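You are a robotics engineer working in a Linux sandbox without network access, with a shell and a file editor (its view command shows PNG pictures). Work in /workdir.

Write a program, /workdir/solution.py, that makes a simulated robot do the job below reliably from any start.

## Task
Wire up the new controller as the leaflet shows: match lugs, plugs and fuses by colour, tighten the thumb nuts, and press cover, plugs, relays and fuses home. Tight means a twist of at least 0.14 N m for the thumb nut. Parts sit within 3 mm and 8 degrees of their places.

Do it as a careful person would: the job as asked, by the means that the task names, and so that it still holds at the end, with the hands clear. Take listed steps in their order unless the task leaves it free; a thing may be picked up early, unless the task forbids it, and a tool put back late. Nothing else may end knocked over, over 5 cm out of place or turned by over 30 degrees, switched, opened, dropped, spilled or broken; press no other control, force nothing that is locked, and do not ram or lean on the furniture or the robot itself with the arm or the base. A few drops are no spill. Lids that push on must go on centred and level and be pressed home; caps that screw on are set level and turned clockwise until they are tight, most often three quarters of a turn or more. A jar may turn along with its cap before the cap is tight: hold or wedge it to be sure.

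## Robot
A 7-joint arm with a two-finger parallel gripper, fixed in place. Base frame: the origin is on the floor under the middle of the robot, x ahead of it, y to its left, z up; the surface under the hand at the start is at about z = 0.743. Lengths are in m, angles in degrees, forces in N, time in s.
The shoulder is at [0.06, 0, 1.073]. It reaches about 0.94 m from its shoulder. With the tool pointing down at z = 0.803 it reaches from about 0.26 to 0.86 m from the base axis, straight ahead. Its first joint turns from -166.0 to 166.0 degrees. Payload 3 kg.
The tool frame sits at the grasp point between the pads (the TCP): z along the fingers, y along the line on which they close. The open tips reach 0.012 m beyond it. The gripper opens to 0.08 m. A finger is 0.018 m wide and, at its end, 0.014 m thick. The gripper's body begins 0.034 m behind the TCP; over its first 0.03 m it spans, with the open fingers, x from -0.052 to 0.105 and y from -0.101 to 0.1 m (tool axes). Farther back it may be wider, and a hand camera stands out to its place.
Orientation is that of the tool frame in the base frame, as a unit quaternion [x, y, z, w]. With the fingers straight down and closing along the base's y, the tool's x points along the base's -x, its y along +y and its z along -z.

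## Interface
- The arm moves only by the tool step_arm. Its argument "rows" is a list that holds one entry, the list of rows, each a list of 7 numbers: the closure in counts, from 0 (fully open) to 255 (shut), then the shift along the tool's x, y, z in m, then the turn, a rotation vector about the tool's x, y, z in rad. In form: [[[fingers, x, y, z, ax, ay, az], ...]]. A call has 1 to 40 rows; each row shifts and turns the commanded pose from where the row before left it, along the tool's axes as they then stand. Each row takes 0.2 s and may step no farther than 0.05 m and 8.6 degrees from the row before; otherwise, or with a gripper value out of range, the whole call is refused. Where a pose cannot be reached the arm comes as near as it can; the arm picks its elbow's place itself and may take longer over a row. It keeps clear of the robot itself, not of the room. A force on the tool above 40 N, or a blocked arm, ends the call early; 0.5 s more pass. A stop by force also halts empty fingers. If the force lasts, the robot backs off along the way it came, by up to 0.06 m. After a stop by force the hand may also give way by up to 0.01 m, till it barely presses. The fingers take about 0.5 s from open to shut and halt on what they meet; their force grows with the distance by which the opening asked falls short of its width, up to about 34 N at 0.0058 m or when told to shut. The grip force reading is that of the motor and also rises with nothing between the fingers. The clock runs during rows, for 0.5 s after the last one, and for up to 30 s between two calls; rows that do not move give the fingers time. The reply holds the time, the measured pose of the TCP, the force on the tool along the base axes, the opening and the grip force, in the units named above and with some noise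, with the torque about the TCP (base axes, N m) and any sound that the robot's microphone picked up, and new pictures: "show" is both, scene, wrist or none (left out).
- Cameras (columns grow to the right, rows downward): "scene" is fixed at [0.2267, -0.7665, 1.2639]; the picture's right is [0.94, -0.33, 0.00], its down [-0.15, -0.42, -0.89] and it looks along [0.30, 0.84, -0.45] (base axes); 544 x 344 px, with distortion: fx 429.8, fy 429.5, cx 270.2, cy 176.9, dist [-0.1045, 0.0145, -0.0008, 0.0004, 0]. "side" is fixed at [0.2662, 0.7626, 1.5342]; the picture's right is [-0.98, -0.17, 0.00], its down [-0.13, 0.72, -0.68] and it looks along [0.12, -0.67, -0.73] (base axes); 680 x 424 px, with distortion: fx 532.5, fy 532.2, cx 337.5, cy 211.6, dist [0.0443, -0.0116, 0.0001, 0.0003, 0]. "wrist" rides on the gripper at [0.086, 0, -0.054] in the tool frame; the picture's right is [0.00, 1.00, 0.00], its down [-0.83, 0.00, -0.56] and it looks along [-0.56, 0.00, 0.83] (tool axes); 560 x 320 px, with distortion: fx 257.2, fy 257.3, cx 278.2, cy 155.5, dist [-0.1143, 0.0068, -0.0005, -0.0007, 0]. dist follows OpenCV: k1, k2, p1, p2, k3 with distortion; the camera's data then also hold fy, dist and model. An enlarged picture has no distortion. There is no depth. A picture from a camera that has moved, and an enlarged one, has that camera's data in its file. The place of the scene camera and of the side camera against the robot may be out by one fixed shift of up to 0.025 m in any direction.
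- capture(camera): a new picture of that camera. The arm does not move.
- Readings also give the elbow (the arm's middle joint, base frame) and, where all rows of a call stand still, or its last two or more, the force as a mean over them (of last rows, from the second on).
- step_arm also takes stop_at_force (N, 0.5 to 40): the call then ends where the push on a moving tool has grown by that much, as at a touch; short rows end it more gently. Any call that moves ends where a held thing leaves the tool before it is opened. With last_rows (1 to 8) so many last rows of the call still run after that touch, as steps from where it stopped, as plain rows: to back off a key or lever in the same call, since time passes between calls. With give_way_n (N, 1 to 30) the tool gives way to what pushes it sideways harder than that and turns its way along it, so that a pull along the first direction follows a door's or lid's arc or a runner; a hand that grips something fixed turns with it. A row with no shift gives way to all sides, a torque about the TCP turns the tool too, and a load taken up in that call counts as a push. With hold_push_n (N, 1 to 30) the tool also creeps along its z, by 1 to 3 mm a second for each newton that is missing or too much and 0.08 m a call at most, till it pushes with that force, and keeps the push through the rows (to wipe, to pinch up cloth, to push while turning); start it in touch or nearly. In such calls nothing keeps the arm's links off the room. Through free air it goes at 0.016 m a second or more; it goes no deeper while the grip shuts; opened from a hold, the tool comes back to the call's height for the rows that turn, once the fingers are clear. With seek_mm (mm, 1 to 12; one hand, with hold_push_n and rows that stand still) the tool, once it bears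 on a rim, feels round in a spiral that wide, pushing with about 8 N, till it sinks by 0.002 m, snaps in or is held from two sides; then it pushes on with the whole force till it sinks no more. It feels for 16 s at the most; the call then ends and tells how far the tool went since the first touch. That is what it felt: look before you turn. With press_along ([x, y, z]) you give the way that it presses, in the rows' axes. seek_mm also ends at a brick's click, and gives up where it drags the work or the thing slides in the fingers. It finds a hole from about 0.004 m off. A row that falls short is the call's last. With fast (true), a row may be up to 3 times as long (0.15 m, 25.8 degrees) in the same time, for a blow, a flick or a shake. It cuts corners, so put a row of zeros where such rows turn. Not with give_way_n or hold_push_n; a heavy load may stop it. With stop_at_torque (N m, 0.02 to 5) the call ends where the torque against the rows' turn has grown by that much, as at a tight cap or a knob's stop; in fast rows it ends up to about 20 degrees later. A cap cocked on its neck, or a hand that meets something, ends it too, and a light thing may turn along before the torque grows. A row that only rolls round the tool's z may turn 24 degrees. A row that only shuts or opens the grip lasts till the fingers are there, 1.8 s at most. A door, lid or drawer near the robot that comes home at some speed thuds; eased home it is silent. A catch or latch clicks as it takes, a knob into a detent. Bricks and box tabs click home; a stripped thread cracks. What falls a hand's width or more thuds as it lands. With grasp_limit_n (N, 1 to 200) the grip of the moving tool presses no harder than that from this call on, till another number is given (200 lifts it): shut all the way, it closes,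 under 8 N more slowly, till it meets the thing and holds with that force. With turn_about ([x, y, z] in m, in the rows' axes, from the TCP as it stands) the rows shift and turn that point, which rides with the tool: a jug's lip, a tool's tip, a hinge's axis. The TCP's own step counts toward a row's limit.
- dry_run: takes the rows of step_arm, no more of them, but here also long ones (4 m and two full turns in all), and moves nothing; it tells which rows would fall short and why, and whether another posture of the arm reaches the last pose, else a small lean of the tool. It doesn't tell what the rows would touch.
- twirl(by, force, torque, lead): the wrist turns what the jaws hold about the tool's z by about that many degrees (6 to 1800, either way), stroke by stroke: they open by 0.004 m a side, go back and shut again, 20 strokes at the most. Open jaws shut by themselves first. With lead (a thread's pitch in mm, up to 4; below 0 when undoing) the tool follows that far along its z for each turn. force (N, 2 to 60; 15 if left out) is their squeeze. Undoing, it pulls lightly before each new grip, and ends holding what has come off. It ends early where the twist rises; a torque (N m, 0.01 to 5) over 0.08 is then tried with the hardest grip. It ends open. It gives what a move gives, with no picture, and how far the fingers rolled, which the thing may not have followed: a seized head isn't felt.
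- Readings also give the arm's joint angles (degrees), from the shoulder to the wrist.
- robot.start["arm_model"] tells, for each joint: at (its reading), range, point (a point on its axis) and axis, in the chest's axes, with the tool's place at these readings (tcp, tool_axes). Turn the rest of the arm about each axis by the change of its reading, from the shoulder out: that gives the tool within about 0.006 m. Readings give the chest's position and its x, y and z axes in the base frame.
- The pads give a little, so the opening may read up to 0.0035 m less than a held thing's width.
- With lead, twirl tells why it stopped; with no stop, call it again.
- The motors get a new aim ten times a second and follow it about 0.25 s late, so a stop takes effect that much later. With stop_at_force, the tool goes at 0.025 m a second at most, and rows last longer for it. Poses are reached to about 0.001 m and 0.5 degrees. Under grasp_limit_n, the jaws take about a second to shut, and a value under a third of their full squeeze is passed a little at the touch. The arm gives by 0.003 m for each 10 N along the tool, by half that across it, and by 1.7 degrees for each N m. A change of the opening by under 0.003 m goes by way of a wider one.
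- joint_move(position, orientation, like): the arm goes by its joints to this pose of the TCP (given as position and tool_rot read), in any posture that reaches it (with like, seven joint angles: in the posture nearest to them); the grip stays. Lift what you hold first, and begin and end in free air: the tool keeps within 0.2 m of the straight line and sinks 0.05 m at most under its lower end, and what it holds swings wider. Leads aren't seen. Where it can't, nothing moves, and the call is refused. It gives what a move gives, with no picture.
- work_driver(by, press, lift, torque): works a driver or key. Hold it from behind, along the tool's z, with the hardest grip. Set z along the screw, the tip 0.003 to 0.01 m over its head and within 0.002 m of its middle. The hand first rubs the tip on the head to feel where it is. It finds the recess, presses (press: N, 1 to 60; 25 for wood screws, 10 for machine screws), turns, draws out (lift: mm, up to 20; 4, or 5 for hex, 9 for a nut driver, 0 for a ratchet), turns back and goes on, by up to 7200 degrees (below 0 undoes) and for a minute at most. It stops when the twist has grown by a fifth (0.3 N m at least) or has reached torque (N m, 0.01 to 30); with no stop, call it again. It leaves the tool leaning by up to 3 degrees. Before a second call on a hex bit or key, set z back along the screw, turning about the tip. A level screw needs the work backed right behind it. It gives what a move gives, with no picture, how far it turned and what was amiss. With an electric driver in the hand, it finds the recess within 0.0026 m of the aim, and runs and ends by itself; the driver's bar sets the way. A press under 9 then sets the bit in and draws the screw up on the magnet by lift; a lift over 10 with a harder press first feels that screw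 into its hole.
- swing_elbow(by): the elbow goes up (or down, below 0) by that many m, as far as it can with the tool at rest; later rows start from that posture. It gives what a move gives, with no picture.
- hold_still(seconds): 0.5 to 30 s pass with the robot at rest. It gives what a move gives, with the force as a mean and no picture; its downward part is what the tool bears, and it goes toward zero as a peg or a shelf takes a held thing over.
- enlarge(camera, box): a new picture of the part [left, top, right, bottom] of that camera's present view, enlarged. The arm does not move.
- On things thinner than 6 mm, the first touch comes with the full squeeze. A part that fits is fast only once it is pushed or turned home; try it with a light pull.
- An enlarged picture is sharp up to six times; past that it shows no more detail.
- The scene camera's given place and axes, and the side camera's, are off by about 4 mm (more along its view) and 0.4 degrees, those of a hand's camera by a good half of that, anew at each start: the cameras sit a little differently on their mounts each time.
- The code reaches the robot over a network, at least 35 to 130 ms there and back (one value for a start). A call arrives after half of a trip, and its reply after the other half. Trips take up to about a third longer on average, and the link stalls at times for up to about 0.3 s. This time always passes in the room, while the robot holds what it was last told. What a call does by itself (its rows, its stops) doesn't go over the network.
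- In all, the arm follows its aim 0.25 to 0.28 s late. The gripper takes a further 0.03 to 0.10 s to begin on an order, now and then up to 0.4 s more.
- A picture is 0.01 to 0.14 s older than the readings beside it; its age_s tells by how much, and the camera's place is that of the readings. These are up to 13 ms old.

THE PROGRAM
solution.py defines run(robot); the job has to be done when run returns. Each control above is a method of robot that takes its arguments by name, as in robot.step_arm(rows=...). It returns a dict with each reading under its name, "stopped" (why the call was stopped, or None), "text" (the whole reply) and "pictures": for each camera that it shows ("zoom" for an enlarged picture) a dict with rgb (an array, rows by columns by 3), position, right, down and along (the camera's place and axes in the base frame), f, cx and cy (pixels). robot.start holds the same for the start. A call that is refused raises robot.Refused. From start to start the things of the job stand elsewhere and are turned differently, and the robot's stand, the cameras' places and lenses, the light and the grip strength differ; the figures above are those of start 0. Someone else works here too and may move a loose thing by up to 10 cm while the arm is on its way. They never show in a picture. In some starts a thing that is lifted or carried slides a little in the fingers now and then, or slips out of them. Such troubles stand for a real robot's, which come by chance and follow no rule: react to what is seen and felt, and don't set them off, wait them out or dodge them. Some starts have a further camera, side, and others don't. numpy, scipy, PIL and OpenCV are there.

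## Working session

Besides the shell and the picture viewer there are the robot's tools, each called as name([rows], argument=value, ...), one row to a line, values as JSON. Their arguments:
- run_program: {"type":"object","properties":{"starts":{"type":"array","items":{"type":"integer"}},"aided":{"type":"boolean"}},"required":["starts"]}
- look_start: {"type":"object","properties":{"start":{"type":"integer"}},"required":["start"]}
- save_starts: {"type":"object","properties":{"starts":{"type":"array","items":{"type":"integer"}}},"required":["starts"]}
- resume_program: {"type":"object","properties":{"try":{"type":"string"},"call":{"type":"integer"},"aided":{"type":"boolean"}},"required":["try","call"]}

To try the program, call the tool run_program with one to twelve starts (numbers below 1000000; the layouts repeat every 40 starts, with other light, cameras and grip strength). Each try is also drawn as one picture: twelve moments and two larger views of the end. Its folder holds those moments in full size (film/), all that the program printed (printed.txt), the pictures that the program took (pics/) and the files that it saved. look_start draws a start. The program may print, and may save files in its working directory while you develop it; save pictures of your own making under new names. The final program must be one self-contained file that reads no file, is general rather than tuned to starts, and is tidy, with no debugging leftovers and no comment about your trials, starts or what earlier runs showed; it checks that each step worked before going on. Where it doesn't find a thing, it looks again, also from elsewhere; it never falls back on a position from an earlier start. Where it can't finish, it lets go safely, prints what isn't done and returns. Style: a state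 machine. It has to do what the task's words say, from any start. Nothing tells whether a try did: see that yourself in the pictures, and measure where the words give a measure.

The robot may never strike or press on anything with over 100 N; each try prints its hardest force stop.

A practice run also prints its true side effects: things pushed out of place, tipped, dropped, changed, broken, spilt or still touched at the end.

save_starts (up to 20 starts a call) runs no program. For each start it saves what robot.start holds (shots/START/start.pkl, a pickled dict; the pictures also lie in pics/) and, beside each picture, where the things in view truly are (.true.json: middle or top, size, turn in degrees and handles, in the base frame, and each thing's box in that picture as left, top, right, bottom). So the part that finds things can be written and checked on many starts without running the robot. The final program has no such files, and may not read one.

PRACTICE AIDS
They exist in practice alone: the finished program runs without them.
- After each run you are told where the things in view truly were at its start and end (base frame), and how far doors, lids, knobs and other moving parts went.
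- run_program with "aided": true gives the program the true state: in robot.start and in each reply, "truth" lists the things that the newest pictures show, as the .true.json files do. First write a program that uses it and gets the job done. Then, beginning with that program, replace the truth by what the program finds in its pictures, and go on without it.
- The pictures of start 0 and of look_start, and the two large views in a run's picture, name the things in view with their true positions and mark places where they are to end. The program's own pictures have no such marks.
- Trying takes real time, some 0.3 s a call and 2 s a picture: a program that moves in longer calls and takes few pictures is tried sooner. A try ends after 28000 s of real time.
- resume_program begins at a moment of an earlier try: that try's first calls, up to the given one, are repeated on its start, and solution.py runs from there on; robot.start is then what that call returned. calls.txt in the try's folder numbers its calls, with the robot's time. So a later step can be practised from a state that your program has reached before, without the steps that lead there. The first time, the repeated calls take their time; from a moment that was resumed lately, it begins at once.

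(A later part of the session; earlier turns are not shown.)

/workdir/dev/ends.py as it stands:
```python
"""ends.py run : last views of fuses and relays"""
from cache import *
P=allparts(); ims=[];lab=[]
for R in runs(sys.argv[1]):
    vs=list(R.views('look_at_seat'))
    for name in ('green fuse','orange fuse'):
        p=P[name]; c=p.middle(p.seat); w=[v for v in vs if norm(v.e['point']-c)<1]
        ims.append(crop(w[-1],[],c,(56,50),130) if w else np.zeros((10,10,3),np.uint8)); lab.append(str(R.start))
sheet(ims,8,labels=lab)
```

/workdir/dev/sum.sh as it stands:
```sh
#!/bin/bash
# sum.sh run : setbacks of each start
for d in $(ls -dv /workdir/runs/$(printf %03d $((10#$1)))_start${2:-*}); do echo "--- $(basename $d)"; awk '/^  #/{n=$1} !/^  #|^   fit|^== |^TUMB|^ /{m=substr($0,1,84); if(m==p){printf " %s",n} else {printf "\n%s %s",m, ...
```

run_program(starts=[157,158,159,160,161,162,164,167,171,177,178,190])

```text
start 157: the program ran to its end; ended at 1736 s after 961 calls; force stops 0; side effects: none; picture: runs/036_start157/film.png
truly, at the start (base frame, m): red power lug middle [0.461, 0.598, 0.749], turned 162.0 degrees; yellow power lug middle [0.433, 0.635, 0.748], turned -41.0 degrees; green power lug middle [0.408, 0.599, 0.748], turned -39.0 degrees; blue power lug middle [0.399, 0.565, 0.748], turned -42.0 degrees; black power lug middle [0.408, 0.505, 0.748], turned -40.0 degrees; thumb nut middle [0.163, 0.556, 0.75], turned -133.0 degrees; thumb nut middle [0.22, 0.525, 0.75], turned 2.0 degrees; thumb nut middle [0.182, 0.503, 0.75], turned 128.0 degrees; thumb nut middle [0.242, 0.443, 0.75], turned -52.0 degrees; thumb nut middle [0.349, 0.332, 0.75], turned -137.0 degrees; terminal cover middle [0.393, 0.773, 0.752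], turned 50.0 degrees; white throttle plug middle [0.695, 0.267, 0.749], turned 48.0 degrees; orange hall plug middle [0.734, 0.336, 0.749], turned 46.0 degrees; purple brake plug middle [0.785, 0.348, 0.749], turned 52.0 degrees; power relay middle [0.212, 0.594, 0.765], turned -45.0 degrees; power relay middle [0.252, 0.554, 0.765], turned -45.0 degrees
truly, at the end (base frame, m): red power lug middle [0.396, 0.444, 0.761], turned 47.0 degrees; yellow power lug middle [0.425, 0.415, 0.761], turned 46.0 degrees; green power lug middle [0.454, 0.385, 0.761], turned 46.0 degrees; blue power lug middle [0.485, 0.354, 0.761], turned 43.0 degrees; black power lug middle [0.515, 0.324, 0.761], turned 42.0 degrees; thumb nut middle [0.472, 0.342, 0.772], turned -37.0 degrees; thumb nut middle [0.501, 0.312, 0.772], turned -53.0 degrees; thumb nut middle [0.442, 0.371, 0.772], turned -172.0 degrees; thumb nut middle [0.412, 0.401, 0.772], turned -89.0 degrees; thumb nut middle [0.383, 0.431, 0.772], turned -158.0 degrees; terminal cover middle [0.442, 0.371, 0.777], turned 135.0 degrees; white throttle plug middle [0.593, 0.314, 0.758], turned -45.0 degrees; orange hall plug middle [0.62, 0.287, 0.759], turned -45.0 degrees; purple brake plug middle [0.647, 0.26, 0.758], turned -45.0 degrees; power relay middle [0.525, 0.231, 0.774], turned -46.0 degrees; power relay middle [0.565, 0.191, 0.775], turned -45.0 degrees

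start 158: the program ran to its end; ended at 2334 s after 1304 calls; force stops 0; side effects: none; picture: runs/036_start158/film.png
truly, at the start (base frame, m): red power lug middle [0.426, 0.502, 0.748], turned 18.0 degrees; yellow power lug middle [0.377, 0.48, 0.748], turned -38.0 degrees; green power lug middle [0.388, 0.419, 0.748], turned -45.0 degrees; blue power lug middle [0.363, 0.374, 0.748], turned -46.0 degrees; black power lug middle [0.353, 0.337, 0.748], turned -45.0 degrees; thumb nut middle [0.126, 0.391, 0.75], turned 133.0 degrees; thumb nut middle [0.154, 0.295, 0.75], turned 160.0 degrees; thumb nut middle [0.153, 0.364, 0.75], turned -54.0 degrees; thumb nut middle [0.21, 0.297, 0.75], turned -43.0 degrees; thumb nut middle [0.244, 0.265, 0.75], turned -38.0 degrees; terminal cover middle [0.32, 0.618, 0.752], turned -108.0 degrees; white throttle plug middle [0.668, 0.1, 0.749], turned 52.0 degrees; orange hall plug middle [0.681, 0.148, 0.749], turned 51.0 degrees; purple brake plug middle [0.72, 0.171, 0.749], turned 41.0 degrees; power relay middle [0.177, 0.417, 0.765], turned -45.0 degrees; power relay middle [0.217, 0.377, 0.765], turned -45.0 degrees
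truly, at the end (base frame, m): red power lug middle [0.36, 0.269, 0.761], turned 50.0 degrees; yellow power lug middle [0.376, 0.241, 0.762], turned 48.0 degrees; green power lug middle [0.42, 0.207, 0.761], turned 43.0 degrees; blue power lug middle [0.449, 0.178, 0.761], turned 45.0 degrees; black power lug middle [0.48, 0.147, 0.761], turned 42.0 degrees; thumb nut middle [0.436, 0.165, 0.772], turned -45.0 degrees; thumb nut middle [0.347, 0.254, 0.772], turned 98.0 degrees; thumb nut middle [0.407, 0.194, 0.772], turned 37.0 degrees; thumb nut middle [0.466, 0.135, 0.772], turned 18.0 degrees; thumb nut middle [0.192, 0.262, 0.75], turned -37.0 degrees; terminal cover middle [0.407, 0.194, 0.777], turned -45.0 degrees; white throttle plug middle [0.558, 0.137, 0.758], turned -45.0 degrees; orange hall plug middle [0.585, 0.11, 0.758], turned -44.0 degrees; purple brake plug middle [0.612, 0.083, 0.758], turned -45.0 degrees; power relay middle [0.49, 0.054, 0.775], turned -45.0 degrees; power relay middle [0.53, 0.014, 0.775], turned -45.0 degrees

start 159: the program ran to its end; ended at 1545 s after 874 calls; force stops 0; side effects: wr relay2 on the floor; picture: runs/036_start159/film.png
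truly, at the start (base frame, m): red power lug middle [0.5, 0.621, 0.748], turned -68.0 degrees; yellow power lug middle [0.442, 0.588, 0.748], turned -52.0 degrees; green power lug middle [0.388, 0.546, 0.748], turned -44.0 degrees; blue power lug middle [0.422, 0.477, 0.748], turned -52.0 degrees; black power lug middle [0.386, 0.455, 0.748], turned -47.0 degrees; thumb nut middle [0.15, 0.476, 0.75], turned -46.0 degrees; thumb nut middle [0.196, 0.4, 0.75], turned -39.0 degrees; thumb nut middle [0.255, 0.369, 0.75], turned -34.0 degrees; thumb nut middle [0.276, 0.411, 0.75], turned 170.0 degrees; thumb nut middle [0.281, 0.332, 0.75], turned -77.0 degrees; terminal cover middle [0.334, 0.697, 0.752], turned -162.0 degrees; white throttle plug middle [0.675, 0.227, 0.749], turned 38.0 degrees; orange hall plug middle [0.747, 0.244, 0.749], turned 53.0 degrees; purple brake plug middle [0.761, 0.308, 0.749], turned 50.0 degrees; power relay middle [0.191, 0.521, 0.765], turned 108.0 degrees; power relay middle [0.252, 0.483, 0.765], turned -45.0 degrees
truly, at the end (base frame, m): red power lug middle [0.395, 0.373, 0.761], turned 46.0 degrees; yellow power lug middle [0.424, 0.344, 0.761], turned 48.0 degrees; green power lug middle [0.455, 0.314, 0.761], turned 46.0 degrees; blue power lug middle [0.485, 0.284, 0.761], turned 43.0 degrees; black power lug middle [0.514, 0.255, 0.761], turned 47.0 degrees; thumb nut middle [0.442, 0.301, 0.772], turned 27.0 degrees; thumb nut middle [0.472, 0.271, 0.772], turned -17.0 degrees; thumb nut middle [0.383, 0.36, 0.772], turned -67.0 degrees; thumb nut middle [0.412, 0.33, 0.772], turned -34.0 degrees; thumb nut middle [0.501, 0.241, 0.772], turned -92.0 degrees; terminal cover middle [0.442, 0.301, 0.777], turned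 135.0 degrees; white throttle plug middle [0.593, 0.243, 0.759], turned -45.0 degrees; orange hall plug middle [0.62, 0.216, 0.759], turned -44.0 degrees; purple brake plug middle [0.647, 0.189, 0.758], turned -45.0 degrees; power relay middle [0.525, 0.16, 0.775], turned -45.0 degrees; power relay middle [0.402, 0.379, 0.014], turned -26.0 degrees

start 160: the program ran to its end; ended at 2418 s after 1662 calls; force stops 2, the hardest at 40 N; side effects: none; picture: runs/036_start160/film.png
truly, at the start (base frame, m): red power lug middle [0.617, 0.283, 0.749], turned -115.0 degrees; yellow power lug middle [0.568, 0.274, 0.748], turned -90.0 degrees; green power lug middle [0.51, 0.258, 0.748], turned -90.0 degrees; blue power lug middle [0.471, 0.248, 0.748], turned -87.0 degrees; black power lug middle [0.441, 0.16, 0.748], turned -89.0 degrees; thumb nut middle [0.281, 0.379, 0.75], turned -93.0 degrees; thumb nut middle [0.308, 0.342, 0.75], turned -90.0 degrees; thumb nut middle [0.285, 0.272, 0.75], turned -87.0 degrees; thumb nut middle [0.29, 0.229, 0.75], turned -19.0 degrees; thumb nut middle [0.282, 0.092, 0.75], turned 156.0 degrees; terminal cover middle [0.577, 0.38, 0.752], turned -1.0 degrees; white throttle plug middle [0.485, -0.187, 0.749], turned -2.0 degrees; orange hall plug middle [0.55, -0.175, 0.749], turned 5.0 degrees; purple brake plug middle [0.606, -0.206, 0.749], turned 0.0 degrees; power relay middle [0.37, 0.37, 0.765], turned -90.0 degrees; power relay middle [0.373, 0.305, 0.765], turned 178.0 degrees
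truly, at the end (base frame, m): red power lug middle [0.395, 0.135, 0.761], turned 2.0 degrees; yellow power lug middle [0.393, 0.093, 0.761], turned 1.0 degrees; green power lug middle [0.393, 0.05, 0.761], turned 0.0 degrees; blue power lug middle [0.393, 0.008, 0.761], turned 1.0 degrees; black power lug middle [0.393, -0.035, 0.761], turned -5.0 degrees; thumb nut middle [0.375, 0.05, 0.772], turned 109.0 degrees; thumb nut middle [0.375, 0.092, 0.772], turned 23.0 degrees; thumb nut middle [0.375, -0.034, 0.772], turned 55.0 degrees; thumb nut middle [0.375, 0.008, 0.772], turned -17.0 degrees; thumb nut middle [0.282, 0.092, 0.75], turned 156.0 degrees; terminal cover middle [0.375, 0.05, 0.777], turned 90.0 degrees; white throttle plug middle [0.441, -0.097, 0.759], turned -89.0 degrees; orange hall plug middle [0.441, -0.135, 0.759], turned -89.0 degrees; purple brake plug middle [0.441, -0.174, 0.758], turned -90.0 degrees; power relay middle [0.335, -0.108, 0.774], turned -90.0 degrees; power relay middle [0.335, -0.165, 0.774], turned -91.0 degrees

start 161: the program ran to its end; ended at 1488 s after 871 calls; force stops 2, the hardest at 40 N; side effects: none; picture: runs/036_start161/film.png
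truly, at the start (base frame, m): red power lug middle [0.602, 0.256, 0.748], turned -97.0 degrees; yellow power lug middle [0.573, 0.19, 0.748], turned 79.0 degrees; green power lug middle [0.53, 0.214, 0.748], turned -94.0 degrees; blue power lug middle [0.479, 0.241, 0.748], turned -83.0 degrees; black power lug middle [0.458, 0.076, 0.749], turned -71.0 degrees; thumb nut middle [0.299, 0.387, 0.75], turned -64.0 degrees; thumb nut middle [0.315, 0.335, 0.75], turned -92.0 degrees; thumb nut middle [0.268, 0.31, 0.75], turned -31.0 degrees; thumb nut middle [0.301, 0.256, 0.75], turned -86.0 degrees; thumb nut middle [0.289, 0.209, 0.75], turned -118.0 degrees; terminal cover middle [0.622, 0.416, 0.752], turned -1.0 degrees; white throttle plug middle [0.485, -0.168, 0.749], turned 4.0 degrees; orange hall plug middle [0.534, -0.203, 0.749], turned -4.0 degrees; purple brake plug middle [0.581, -0.178, 0.749], turned 4.0 degrees; power relay middle [0.37, 0.37, 0.765], turned -90.0 degrees; power relay middle [0.431, 0.318, 0.756], turned 90.0 degrees
truly, at the end (base frame, m): red power lug middle [0.394, 0.135, 0.761], turned 1.0 degrees; yellow power lug middle [0.393, 0.093, 0.761], turned 1.0 degrees; green power lug middle [0.393, 0.052, 0.761], turned 4.0 degrees; blue power lug middle [0.393, 0.008, 0.761], turned 2.0 degrees; black power lug middle [0.394, -0.034, 0.761], turned -2.0 degrees; thumb nut middle [0.375, -0.034, 0.772], turned -92.0 degrees; thumb nut middle [0.375, 0.134, 0.772], turned -162.0 degrees; thumb nut middle [0.375, 0.092, 0.772], turned 53.0 degrees; thumb nut middle [0.375, 0.05, 0.772], turned -62.0 degrees; thumb nut middle [0.375, 0.008, 0.772], turned -137.0 degrees; terminal cover middle [0.375, 0.05, 0.777], turned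 90.0 degrees; white throttle plug middle [0.441, -0.097, 0.758], turned -89.0 degrees; orange hall plug middle [0.441, -0.135, 0.758], turned -89.0 degrees; purple brake plug middle [0.441, -0.173, 0.759], turned -90.0 degrees; power relay middle [0.335, -0.108, 0.774], turned -91.0 degrees; power relay middle [0.335, -0.165, 0.774], turned -90.0 degrees

start 162: the program ran to its end; ended at 2154 s after 1162 calls; force stops 1, the hardest at 40 N; side effects: none; picture: runs/036_start162/film.png
truly, at the start (base frame, m): red power lug middle [0.32, 0.511, 0.749], turned -146.0 degrees; yellow power lug middle [0.297, 0.555, 0.748], turned -44.0 degrees; green power lug middle [0.305, 0.466, 0.75], turned 37.0 degrees; blue power lug middle [0.259, 0.481, 0.749], turned -38.0 degrees; black power lug middle [0.247, 0.443, 0.748], turned -45.0 degrees; thumb nut middle [-0.001, 0.486, 0.75], turned 52.0 degrees; thumb nut middle [0.037, 0.455, 0.75], turned -33.0 degrees; thumb nut middle [0.079, 0.423, 0.75], turned -42.0 degrees; thumb nut middle [0.132, 0.379, 0.75], turned 101.0 degrees; thumb nut middle [0.138, 0.298, 0.75], turned 93.0 degrees; terminal cover middle [0.194, 0.646, 0.752], turned 40.0 degrees; white throttle plug middle [0.532, 0.234, 0.749], turned 44.0 degrees; orange hall plug middle [0.599, 0.23, 0.749], turned 52.0 degrees; purple brake plug middle [0.644, 0.292, 0.749], turned 44.0 degrees; power relay middle [0.071, 0.523, 0.765], turned -45.0 degrees; power relay middle [0.111, 0.483, 0.765], turned -45.0 degrees
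truly, at the end (base frame, m): red power lug middle [0.255, 0.374, 0.761], turned 48.0 degrees; yellow power lug middle [0.283, 0.344, 0.761], turned 49.0 degrees; green power lug middle [0.314, 0.315, 0.761], turned 48.0 degrees; blue power lug middle [0.342, 0.285, 0.761], turned 48.0 degrees; black power lug middle [0.372, 0.255, 0.761], turned 48.0 degrees; thumb nut middle [0.301, 0.301, 0.772], turned 114.0 degrees; thumb nut middle [0.271, 0.33, 0.772], turned 44.0 degrees; thumb nut middle [0.36, 0.241, 0.772], turned 79.0 degrees; thumb nut middle [0.241, 0.36, 0.772], turned 57.0 degrees; thumb nut middle [0.33, 0.271, 0.772], turned 46.0 degrees; terminal cover middle [0.167, 0.301, 0.754], turned 122.0 degrees; white throttle plug middle [0.452, 0.243, 0.759], turned -44.0 degrees; orange hall plug middle [0.479, 0.216, 0.759], turned -44.0 degrees; purple brake plug middle [0.506, 0.189, 0.759], turned -44.0 degrees; power relay middle [0.384, 0.161, 0.774], turned -45.0 degrees; power relay middle [0.424, 0.12, 0.775], turned -45.0 degrees

start 164: the program ran to its end; ended at 1556 s after 851 calls; force stops 0; side effects: none; picture: runs/036_start164/film.png
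truly, at the start (base frame, m): red power lug middle [0.432, 0.715, 0.748], turned -66.0 degrees; yellow power lug middle [0.379, 0.678, 0.748], turned -44.0 degrees; green power lug middle [0.359, 0.642, 0.748], turned -49.0 degrees; blue power lug middle [0.357, 0.593, 0.748], turned -45.0 degrees; black power lug middle [0.353, 0.549, 0.748], turned -45.0 degrees; thumb nut middle [0.118, 0.6, 0.75], turned -43.0 degrees; thumb nut middle [0.151, 0.562, 0.75], turned 50.0 degrees; thumb nut middle [0.189, 0.541, 0.75], turned -42.0 degrees; thumb nut middle [0.227, 0.48, 0.75], turned -37.0 degrees; thumb nut middle [0.239, 0.437, 0.75], turned 36.0 degrees; terminal cover middle [0.266, 0.792, 0.752], turned 68.0 degrees; white throttle plug middle [0.643, 0.336, 0.749], turned 42.0 degrees; orange hall plug middle [0.711, 0.355, 0.749], turned 44.0 degrees; purple brake plug middle [0.767, 0.4, 0.749], turned 52.0 degrees; power relay middle [0.107, 0.659, 0.754], turned 3.0 degrees; power relay middle [0.217, 0.589, 0.765], turned -45.0 degrees
truly, at the end (base frame, m): red power lug middle [0.36, 0.479, 0.761], turned 46.0 degrees; yellow power lug middle [0.389, 0.45, 0.761], turned 46.0 degrees; green power lug middle [0.418, 0.421, 0.761], turned 49.0 degrees; blue power lug middle [0.448, 0.391, 0.761], turned 48.0 degrees; black power lug middle [0.48, 0.359, 0.761], turned 41.0 degrees; thumb nut middle [0.436, 0.377, 0.772], turned 57.0 degrees; thumb nut middle [0.407, 0.407, 0.772], turned 144.0 degrees; thumb nut middle [0.377, 0.436, 0.772], turned -38.0 degrees; thumb nut middle [0.347, 0.466, 0.772], turned -41.0 degrees; thumb nut middle [0.466, 0.347, 0.772], turned 16.0 degrees; terminal cover middle [0.407, 0.407, 0.777], turned 135.0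 degrees; white throttle plug middle [0.558, 0.349, 0.759], turned -45.0 degrees; orange hall plug middle [0.585, 0.322, 0.759], turned -45.0 degrees; purple brake plug middle [0.612, 0.295, 0.759], turned -45.0 degrees; power relay middle [0.53, 0.226, 0.774], turned -45.0 degrees; power relay middle [0.49, 0.266, 0.775], turned -45.0 degrees

start 167: the program ran to its end; ended at 2389 s after 1344 calls; force stops 55, the hardest at 76 N; side effects: none; picture: runs/036_start167/film.png
truly, at the start (base frame, m): red power lug middle [0.416, 0.468, 0.748], turned 61.0 degrees; yellow power lug middle [0.396, 0.417, 0.749], turned -17.0 degrees; green power lug middle [0.333, 0.47, 0.748], turned -49.0 degrees; blue power lug middle [0.364, 0.322, 0.748], turned -52.0 degrees; black power lug middle [0.407, 0.328, 0.749], turned 48.0 degrees; thumb nut middle [0.071, 0.398, 0.75], turned -53.0 degrees; thumb nut middle [0.109, 0.354, 0.75], turned -43.0 degrees; thumb nut middle [0.145, 0.385, 0.75], turned 66.0 degrees; thumb nut middle [0.137, 0.328, 0.75], turned -51.0 degrees; thumb nut middle [0.217, 0.258, 0.75], turned 119.0 degrees; terminal cover middle [0.33, 0.696, 0.752], turned 71.0 degrees; white throttle plug middle [0.634, 0.126, 0.749], turned 48.0 degrees; orange hall plug middle [0.669, 0.162, 0.749], turned 43.0 degrees; purple brake plug middle [0.701, 0.236, 0.749], turned 41.0 degrees; power relay middle [0.188, 0.51, 0.76], turned -93.0 degrees; power relay middle [0.182, 0.412, 0.765], turned -45.0 degrees
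truly, at the end (base frame, m): red power lug middle [0.326, 0.303, 0.761], turned 44.0 degrees; yellow power lug middle [0.356, 0.274, 0.761], turned 45.0 degrees; green power lug middle [0.385, 0.243, 0.761], turned 45.0 degrees; blue power lug middle [0.415, 0.215, 0.761], turned 46.0 degrees; black power lug middle [0.465, 0.303, 0.76], turned -119.0 degrees; thumb nut middle [0.342, 0.26, 0.772], turned -3.0 degrees; thumb nut middle [0.312, 0.289, 0.772], turned -80.0 degrees; thumb nut middle [0.145, 0.385, 0.75], turned 66.0 degrees; thumb nut middle [0.371, 0.23, 0.772], turned -117.0 degrees; thumb nut middle [0.401, 0.2, 0.772], turned 97.0 degrees; terminal cover middle [0.371, 0.23, 0.777], turned -45.0 degrees; white throttle plug middle [0.522, 0.172, 0.759], turned -45.0 degrees; orange hall plug middle [0.549, 0.146, 0.759], turned -45.0 degrees; purple brake plug middle [0.576, 0.118, 0.759], turned -45.0 degrees; power relay middle [0.454, 0.089, 0.775], turned -46.0 degrees; power relay middle [0.495, 0.049, 0.775], turned -45.0 degrees

start 171: the program ran to its end; ended at 1437 s after 828 calls; force stops 0; side effects: none; picture: runs/036_start171/film.png
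truly, at the start (base frame, m): red power lug middle [0.406, 0.603, 0.749], turned 120.0 degrees; yellow power lug middle [0.331, 0.605, 0.748], turned -46.0 degrees; green power lug middle [0.318, 0.561, 0.748], turned -44.0 degrees; blue power lug middle [0.285, 0.506, 0.748], turned -50.0 degrees; black power lug middle [0.351, 0.457, 0.748], turned 107.0 degrees; thumb nut middle [0.054, 0.53, 0.75], turned -150.0 degrees; thumb nut middle [0.078, 0.49, 0.75], turned -25.0 degrees; thumb nut middle [0.112, 0.465, 0.75], turned -45.0 degrees; thumb nut middle [0.15, 0.424, 0.75], turned 69.0 degrees; thumb nut middle [0.164, 0.373, 0.75], turned -87.0 degrees; terminal cover middle [0.22, 0.67, 0.752], turned 58.0 degrees; white throttle plug middle [0.578, 0.255, 0.749], turned 38.0 degrees; orange hall plug middle [0.621, 0.284, 0.749], turned 42.0 degrees; purple brake plug middle [0.654, 0.327, 0.749], turned 40.0 degrees; power relay middle [0.106, 0.559, 0.765], turned -45.0 degrees; power relay middle [0.146, 0.518, 0.765], turned -45.0 degrees
truly, at the end (base frame, m): red power lug middle [0.291, 0.409, 0.761], turned 46.0 degrees; yellow power lug middle [0.319, 0.379, 0.761], turned 46.0 degrees; green power lug middle [0.349, 0.349, 0.761], turned 46.0 degrees; blue power lug middle [0.378, 0.32, 0.761], turned 48.0 degrees; black power lug middle [0.408, 0.289, 0.761], turned 46.0 degrees; thumb nut middle [0.336, 0.336, 0.772], turned -95.0 degrees; thumb nut middle [0.306, 0.366, 0.772], turned 79.0 degrees; thumb nut middle [0.366, 0.306, 0.772], turned 43.0 degrees; thumb nut middle [0.276, 0.395, 0.772], turned 172.0 degrees; thumb nut middle [0.395, 0.276, 0.772], turned -93.0 degrees; terminal cover middle [0.336, 0.336, 0.777], turned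 -45.0 degrees; white throttle plug middle [0.487, 0.278, 0.758], turned -45.0 degrees; orange hall plug middle [0.514, 0.252, 0.759], turned -43.0 degrees; purple brake plug middle [0.541, 0.224, 0.759], turned -45.0 degrees; power relay middle [0.419, 0.196, 0.775], turned -45.0 degrees; power relay middle [0.459, 0.155, 0.775], turned -45.0 degrees

start 177: the program ran to its end; ended at 2137 s after 1198 calls; force stops 0; side effects: none; picture: runs/036_start177/film.png
truly, at the start (base frame, m): red power lug middle [0.459, 0.633, 0.748], turned 44.0 degrees; yellow power lug middle [0.371, 0.618, 0.748], turned -39.0 degrees; green power lug middle [0.367, 0.568, 0.748], turned -39.0 degrees; blue power lug middle [0.341, 0.536, 0.748], turned -44.0 degrees; black power lug middle [0.377, 0.469, 0.748], turned -50.0 degrees; thumb nut middle [0.155, 0.505, 0.75], turned -46.0 degrees; thumb nut middle [0.107, 0.488, 0.75], turned 22.0 degrees; thumb nut middle [0.184, 0.468, 0.75], turned 12.0 degrees; thumb nut middle [0.197, 0.419, 0.75], turned -58.0 degrees; thumb nut middle [0.247, 0.363, 0.75], turned -11.0 degrees; terminal cover middle [0.339, 0.754, 0.752], turned 31.0 degrees; white throttle plug middle [0.662, 0.28, 0.749], turned 39.0 degrees; orange hall plug middle [0.72, 0.282, 0.749], turned 47.0 degrees; purple brake plug middle [0.752, 0.309, 0.749], turned 41.0 degrees; power relay middle [0.234, 0.626, 0.76], turned -21.0 degrees; power relay middle [0.223, 0.589, 0.755], turned 152.0 degrees
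truly, at the end (base frame, m): red power lug middle [0.362, 0.409, 0.761], turned 45.0 degrees; yellow power lug middle [0.387, 0.381, 0.763], turned 54.0 degrees; green power lug middle [0.419, 0.349, 0.761], turned 46.0 degrees; blue power lug middle [0.449, 0.319, 0.761], turned 46.0 degrees; black power lug middle [0.479, 0.289, 0.761], turned 44.0 degrees; thumb nut middle [0.407, 0.336, 0.772], turned 108.0 degrees; thumb nut middle [0.107, 0.488, 0.75], turned 22.0 degrees; thumb nut middle [0.347, 0.395, 0.772], turned 92.0 degrees; thumb nut middle [0.436, 0.306, 0.772], turned -58.0 degrees; thumb nut middle [0.466, 0.276, 0.772], turned 42.0 degrees; terminal cover middle [0.407, 0.336, 0.777], turned 135.0 degrees; white throttle plug middle [0.558, 0.278, 0.759], turned -45.0 degrees; orange hall plug middle [0.585, 0.252, 0.759], turned -45.0 degrees; purple brake plug middle [0.612, 0.224, 0.759], turned -45.0 degrees; power relay middle [0.49, 0.195, 0.775], turned -45.0 degrees; power relay middle [0.53, 0.155, 0.774], turned -45.0 degrees

start 178: the program ran to its end; ended at 1806 s after 1071 calls; force stops 1, the hardest at 40 N; side effects: none; picture: runs/036_start178/film.png
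truly, at the start (base frame, m): red power lug middle [0.584, -0.402, 0.748], turned -160.0 degrees; yellow power lug middle [0.554, -0.292, 0.749], turned -158.0 degrees; green power lug middle [0.474, -0.285, 0.748], turned -137.0 degrees; blue power lug middle [0.432, -0.259, 0.748], turned -131.0 degrees; black power lug middle [0.401, -0.237, 0.748], turned -137.0 degrees; thumb nut middle [0.422, -0.014, 0.75], turned -163.0 degrees; thumb nut middle [0.381, -0.035, 0.75], turned -172.0 degrees; thumb nut middle [0.352, -0.074, 0.75], turned -135.0 degrees; thumb nut middle [0.337, -0.114, 0.75], turned -135.0 degrees; thumb nut middle [0.3, -0.086, 0.75], turned 124.0 degrees; terminal cover middle [0.632, -0.187, 0.752], turned -67.0 degrees; white throttle plug middle [0.161, -0.565, 0.749], turned -49.0 degrees; orange hall plug middle [0.188, -0.594, 0.749], turned -47.0 degrees; purple brake plug middle [0.205, -0.63, 0.749], turned -40.0 degrees; power relay middle [0.453, -0.071, 0.765], turned -135.0 degrees; power relay middle [0.412, -0.111, 0.765], turned -135.0 degrees
truly, at the end (base frame, m): red power lug middle [0.304, -0.255, 0.761], turned -43.0 degrees; yellow power lug middle [0.273, -0.285, 0.761], turned -46.0 degrees; green power lug middle [0.243, -0.313, 0.761], turned -44.0 degrees; blue power lug middle [0.214, -0.342, 0.761], turned -43.0 degrees; black power lug middle [0.185, -0.371, 0.761], turned -35.0 degrees; thumb nut middle [0.23, -0.301, 0.772], turned -171.0 degrees; thumb nut middle [0.26, -0.271, 0.772], turned -14.0 degrees; thumb nut middle [0.2, -0.33, 0.772], turned -38.0 degrees; thumb nut middle [0.17, -0.36, 0.772], turned -101.0 degrees; thumb nut middle [0.289, -0.241, 0.772], turned -117.0 degrees; terminal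 cover middle [0.23, -0.301, 0.777], turned -135.0 degrees; white throttle plug middle [0.172, -0.452, 0.758], turned -134.0 degrees; orange hall plug middle [0.145, -0.478, 0.758], turned -135.0 degrees; purple brake plug middle [0.118, -0.506, 0.759], turned -135.0 degrees; power relay middle [0.049, -0.425, 0.775], turned -135.0 degrees; power relay middle [0.09, -0.384, 0.774], turned -135.0 degrees

start 190: the program ran to its end; ended at 1707 s after 960 calls; force stops 0; side effects: none; picture: runs/036_start190/film.png
truly, at the start (base frame, m): red power lug middle [0.521, 0.528, 0.748], turned 53.0 degrees; yellow power lug middle [0.41, 0.513, 0.748], turned -37.0 degrees; green power lug middle [0.413, 0.448, 0.748], turned -46.0 degrees; blue power lug middle [0.394, 0.398, 0.748], turned -45.0 degrees; black power lug middle [0.448, 0.322, 0.748], turned 160.0 degrees; thumb nut middle [0.171, 0.411, 0.75], turned 47.0 degrees; thumb nut middle [0.137, 0.392, 0.75], turned 40.0 degrees; thumb nut middle [0.192, 0.348, 0.75], turned -60.0 degrees; thumb nut middle [0.25, 0.32, 0.75], turned -55.0 degrees; thumb nut middle [0.319, 0.193, 0.75], turned -110.0 degrees; terminal cover middle [0.348, 0.593, 0.752], turned 46.0 degrees; white throttle plug middle [0.688, 0.171, 0.749], turned 45.0 degrees; orange hall plug middle [0.724, 0.185, 0.749], turned 45.0 degrees; purple brake plug middle [0.777, 0.248, 0.749], turned 48.0 degrees; power relay middle [0.235, 0.494, 0.754], turned -115.0 degrees; power relay middle [0.252, 0.412, 0.765], turned -45.0 degrees
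truly, at the end (base frame, m): red power lug middle [0.396, 0.303, 0.761], turned 44.0 degrees; yellow power lug middle [0.426, 0.273, 0.761], turned 46.0 degrees; green power lug middle [0.455, 0.243, 0.761], turned 45.0 degrees; blue power lug middle [0.485, 0.213, 0.761], turned 46.0 degrees; black power lug middle [0.516, 0.184, 0.761], turned 43.0 degrees; thumb nut middle [0.501, 0.17, 0.772], turned 144.0 degrees; thumb nut middle [0.383, 0.289, 0.772], turned 19.0 degrees; thumb nut middle [0.442, 0.23, 0.772], turned 18.0 degrees; thumb nut middle [0.472, 0.2, 0.772], turned 102.0 degrees; thumb nut middle [0.412, 0.26, 0.772], turned 20.0 degrees; terminal cover middle [0.442, 0.23, 0.777], turned -45.0 degrees; white throttle plug middle [0.594, 0.173, 0.759], turned -45.0 degrees; orange hall plug middle [0.62, 0.146, 0.759], turned -44.0 degrees; purple brake plug middle [0.647, 0.118, 0.759], turned -45.0 degrees; power relay middle [0.566, 0.049, 0.774], turned -45.0 degrees; power relay middle [0.525, 0.089, 0.775], turned -45.0 degrees
```

```bash
cd /workdir/dev && ./sum.sh 36 | cut -c1-150 | head -100; python ends.py 36
```

```text
--- 036_start157
yellow lug: the red lug is in the way #126 #151
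nut green: stopped in row 2: the held thing left the tool; the com #426
nut green: it is not home yet #434
The controller is wired up. #961
--- 036_start158
yellow lug: it is not home yet #145
yellow lug: it is nowhere to be seen #395 #643
SKIPPED yellow lug #647
nut black: it is no longer where it was seen #664
nut blue: the fingers meet something beside it #768
The controller is wired up. #1304
--- 036_start159
relay 1: stopped in row 8: the held thing left the tool; the commanded pose is now t #608
relay 2: it is nowhere to be seen #707 #791
SKIPPED relay 2 #795
The controller is wired up. #874
--- 036_start160
nut black: it is no longer where it was seen #138
nut black: stopped in row 3: the force on the tool passed its limi #230
nut black: the arm fell short of its goal #236
red lug: the arm fell short of its goal #242
nut blue: the arm fell short of its goal #363
nut green: the arm fell short of its goal #462
nut yellow: the arm fell short of its goal #583
nut red: the arm fell short of its goal #709
nut red: it is nowhere to be seen #848 #1004
SKIPPED nut red stud #1008
cover: it does not go in #1034 #1046
relay 1: stopped in row 29: the arm was blocked (arm near the robot's body); the com #1183
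relay 1: it is not home yet #1192
relay 1: the arm fell short of its goal #1367 #1379 #1391 #1403 #1416 #1428 #1440 #1452 #1465 #1477 #1489 #1501 #1513 #1525 #1537 #1549 #1561 #1573 #1
OUT OF TIME #1656
The controller is wired up. #1662
--- 036_start161
nut blue: the arm fell short of its goal #240
The controller is wired up. #871
--- 036_start162
green lug: the red lug is in the way #66
green lug: the fingers do not hold it as planned #111
cover: stopped in row 22: the held thing left the tool; the commanded pose is now th #725
cover: it is not seen at its seat #733
cover: the fingers do not hold it as planned #748
cover: stopped in row 12: the force on the tool passed its limit at 40 N (the readin #762
cover: it is nowhere to be seen #800
cover: the fingers do not hold it as planned #823 #840
cover: there was no room to grip it #850
cover: it does not go in #883 #897 #931 #944
SKIPPED cover #953
The controller is wired up. #1162
--- 036_start164
nut red: the fingers do not hold it as planned #479
The controller is wired up. #851
--- 036_start167
black lug: the blue lug is in the way #20
blue lug: the fingers do not hold it as planned #31
black lug: the blue lug is in the way #40
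blue lug: there was no room to grip it #56
black lug: stopped in row 10: the force on the tool changed by as much as was asked; #77
black lug: stopped in row 8: the force on the tool changed by as much as was asked;  #136
black lug: the fingers meet something beside it #170 #209
black lug: there was no room to grip it #231
black lug: stopped in row 6: the force on the tool changed by as much as was asked;  #259 #294
black lug: stopped in row 14: the force on the tool changed by as much as was asked; #317
black lug: it is nowhere to be seen #341
black lug: stopped in row 3: the force on the tool passed its limit at 55 N (the rea #343
black lug: it is nowhere to be seen #361
black lug: stopped in row 3: the force on the tool passed its limit at 54 N (the rea #363
SKIPPED black lug #363
blue lug: it is nowhere to be seen #389
blue lug: it is no longer where it was seen #413
blue lug: the fingers do not hold it as planned #448
blue lug: it is no longer where it was seen #495 #510
blue lug: the fingers meet something beside it #536
blue lug: there was no room to grip it #552
green lug: the ring does not go over the stud #629
nut green: it is no longer where it was seen #810
cover: it does not go in #1086 #1101
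The controller is wired up. #1344
--- 036_start171
The controller is wired up. #828
--- 036_start177
yellow lug: it is not home yet #156
yellow lug: it is nowhere to be seen #388 #595
SKIPPED yellow lug #599
The controller is wired up. #1198
--- 036_start178
nut black: the arm fell short of its goal #195
nut black: it is not home yet #203
nut black: the fingers meet something beside it #217
nut black: it is not home yet #228
nut black: the arm fell short of its goal #255
nut black: it is not home yet #263
nut black: the arm fell short of its goal #290
nut black: it is not home yet #298
nut black: the arm fell short of its goal #324
nut black: it is not home yet #332
nut black: the arm fell short of its goal #357
SKIPPED nut black stud #361
nut red: the fingers meet something beside it #682
```

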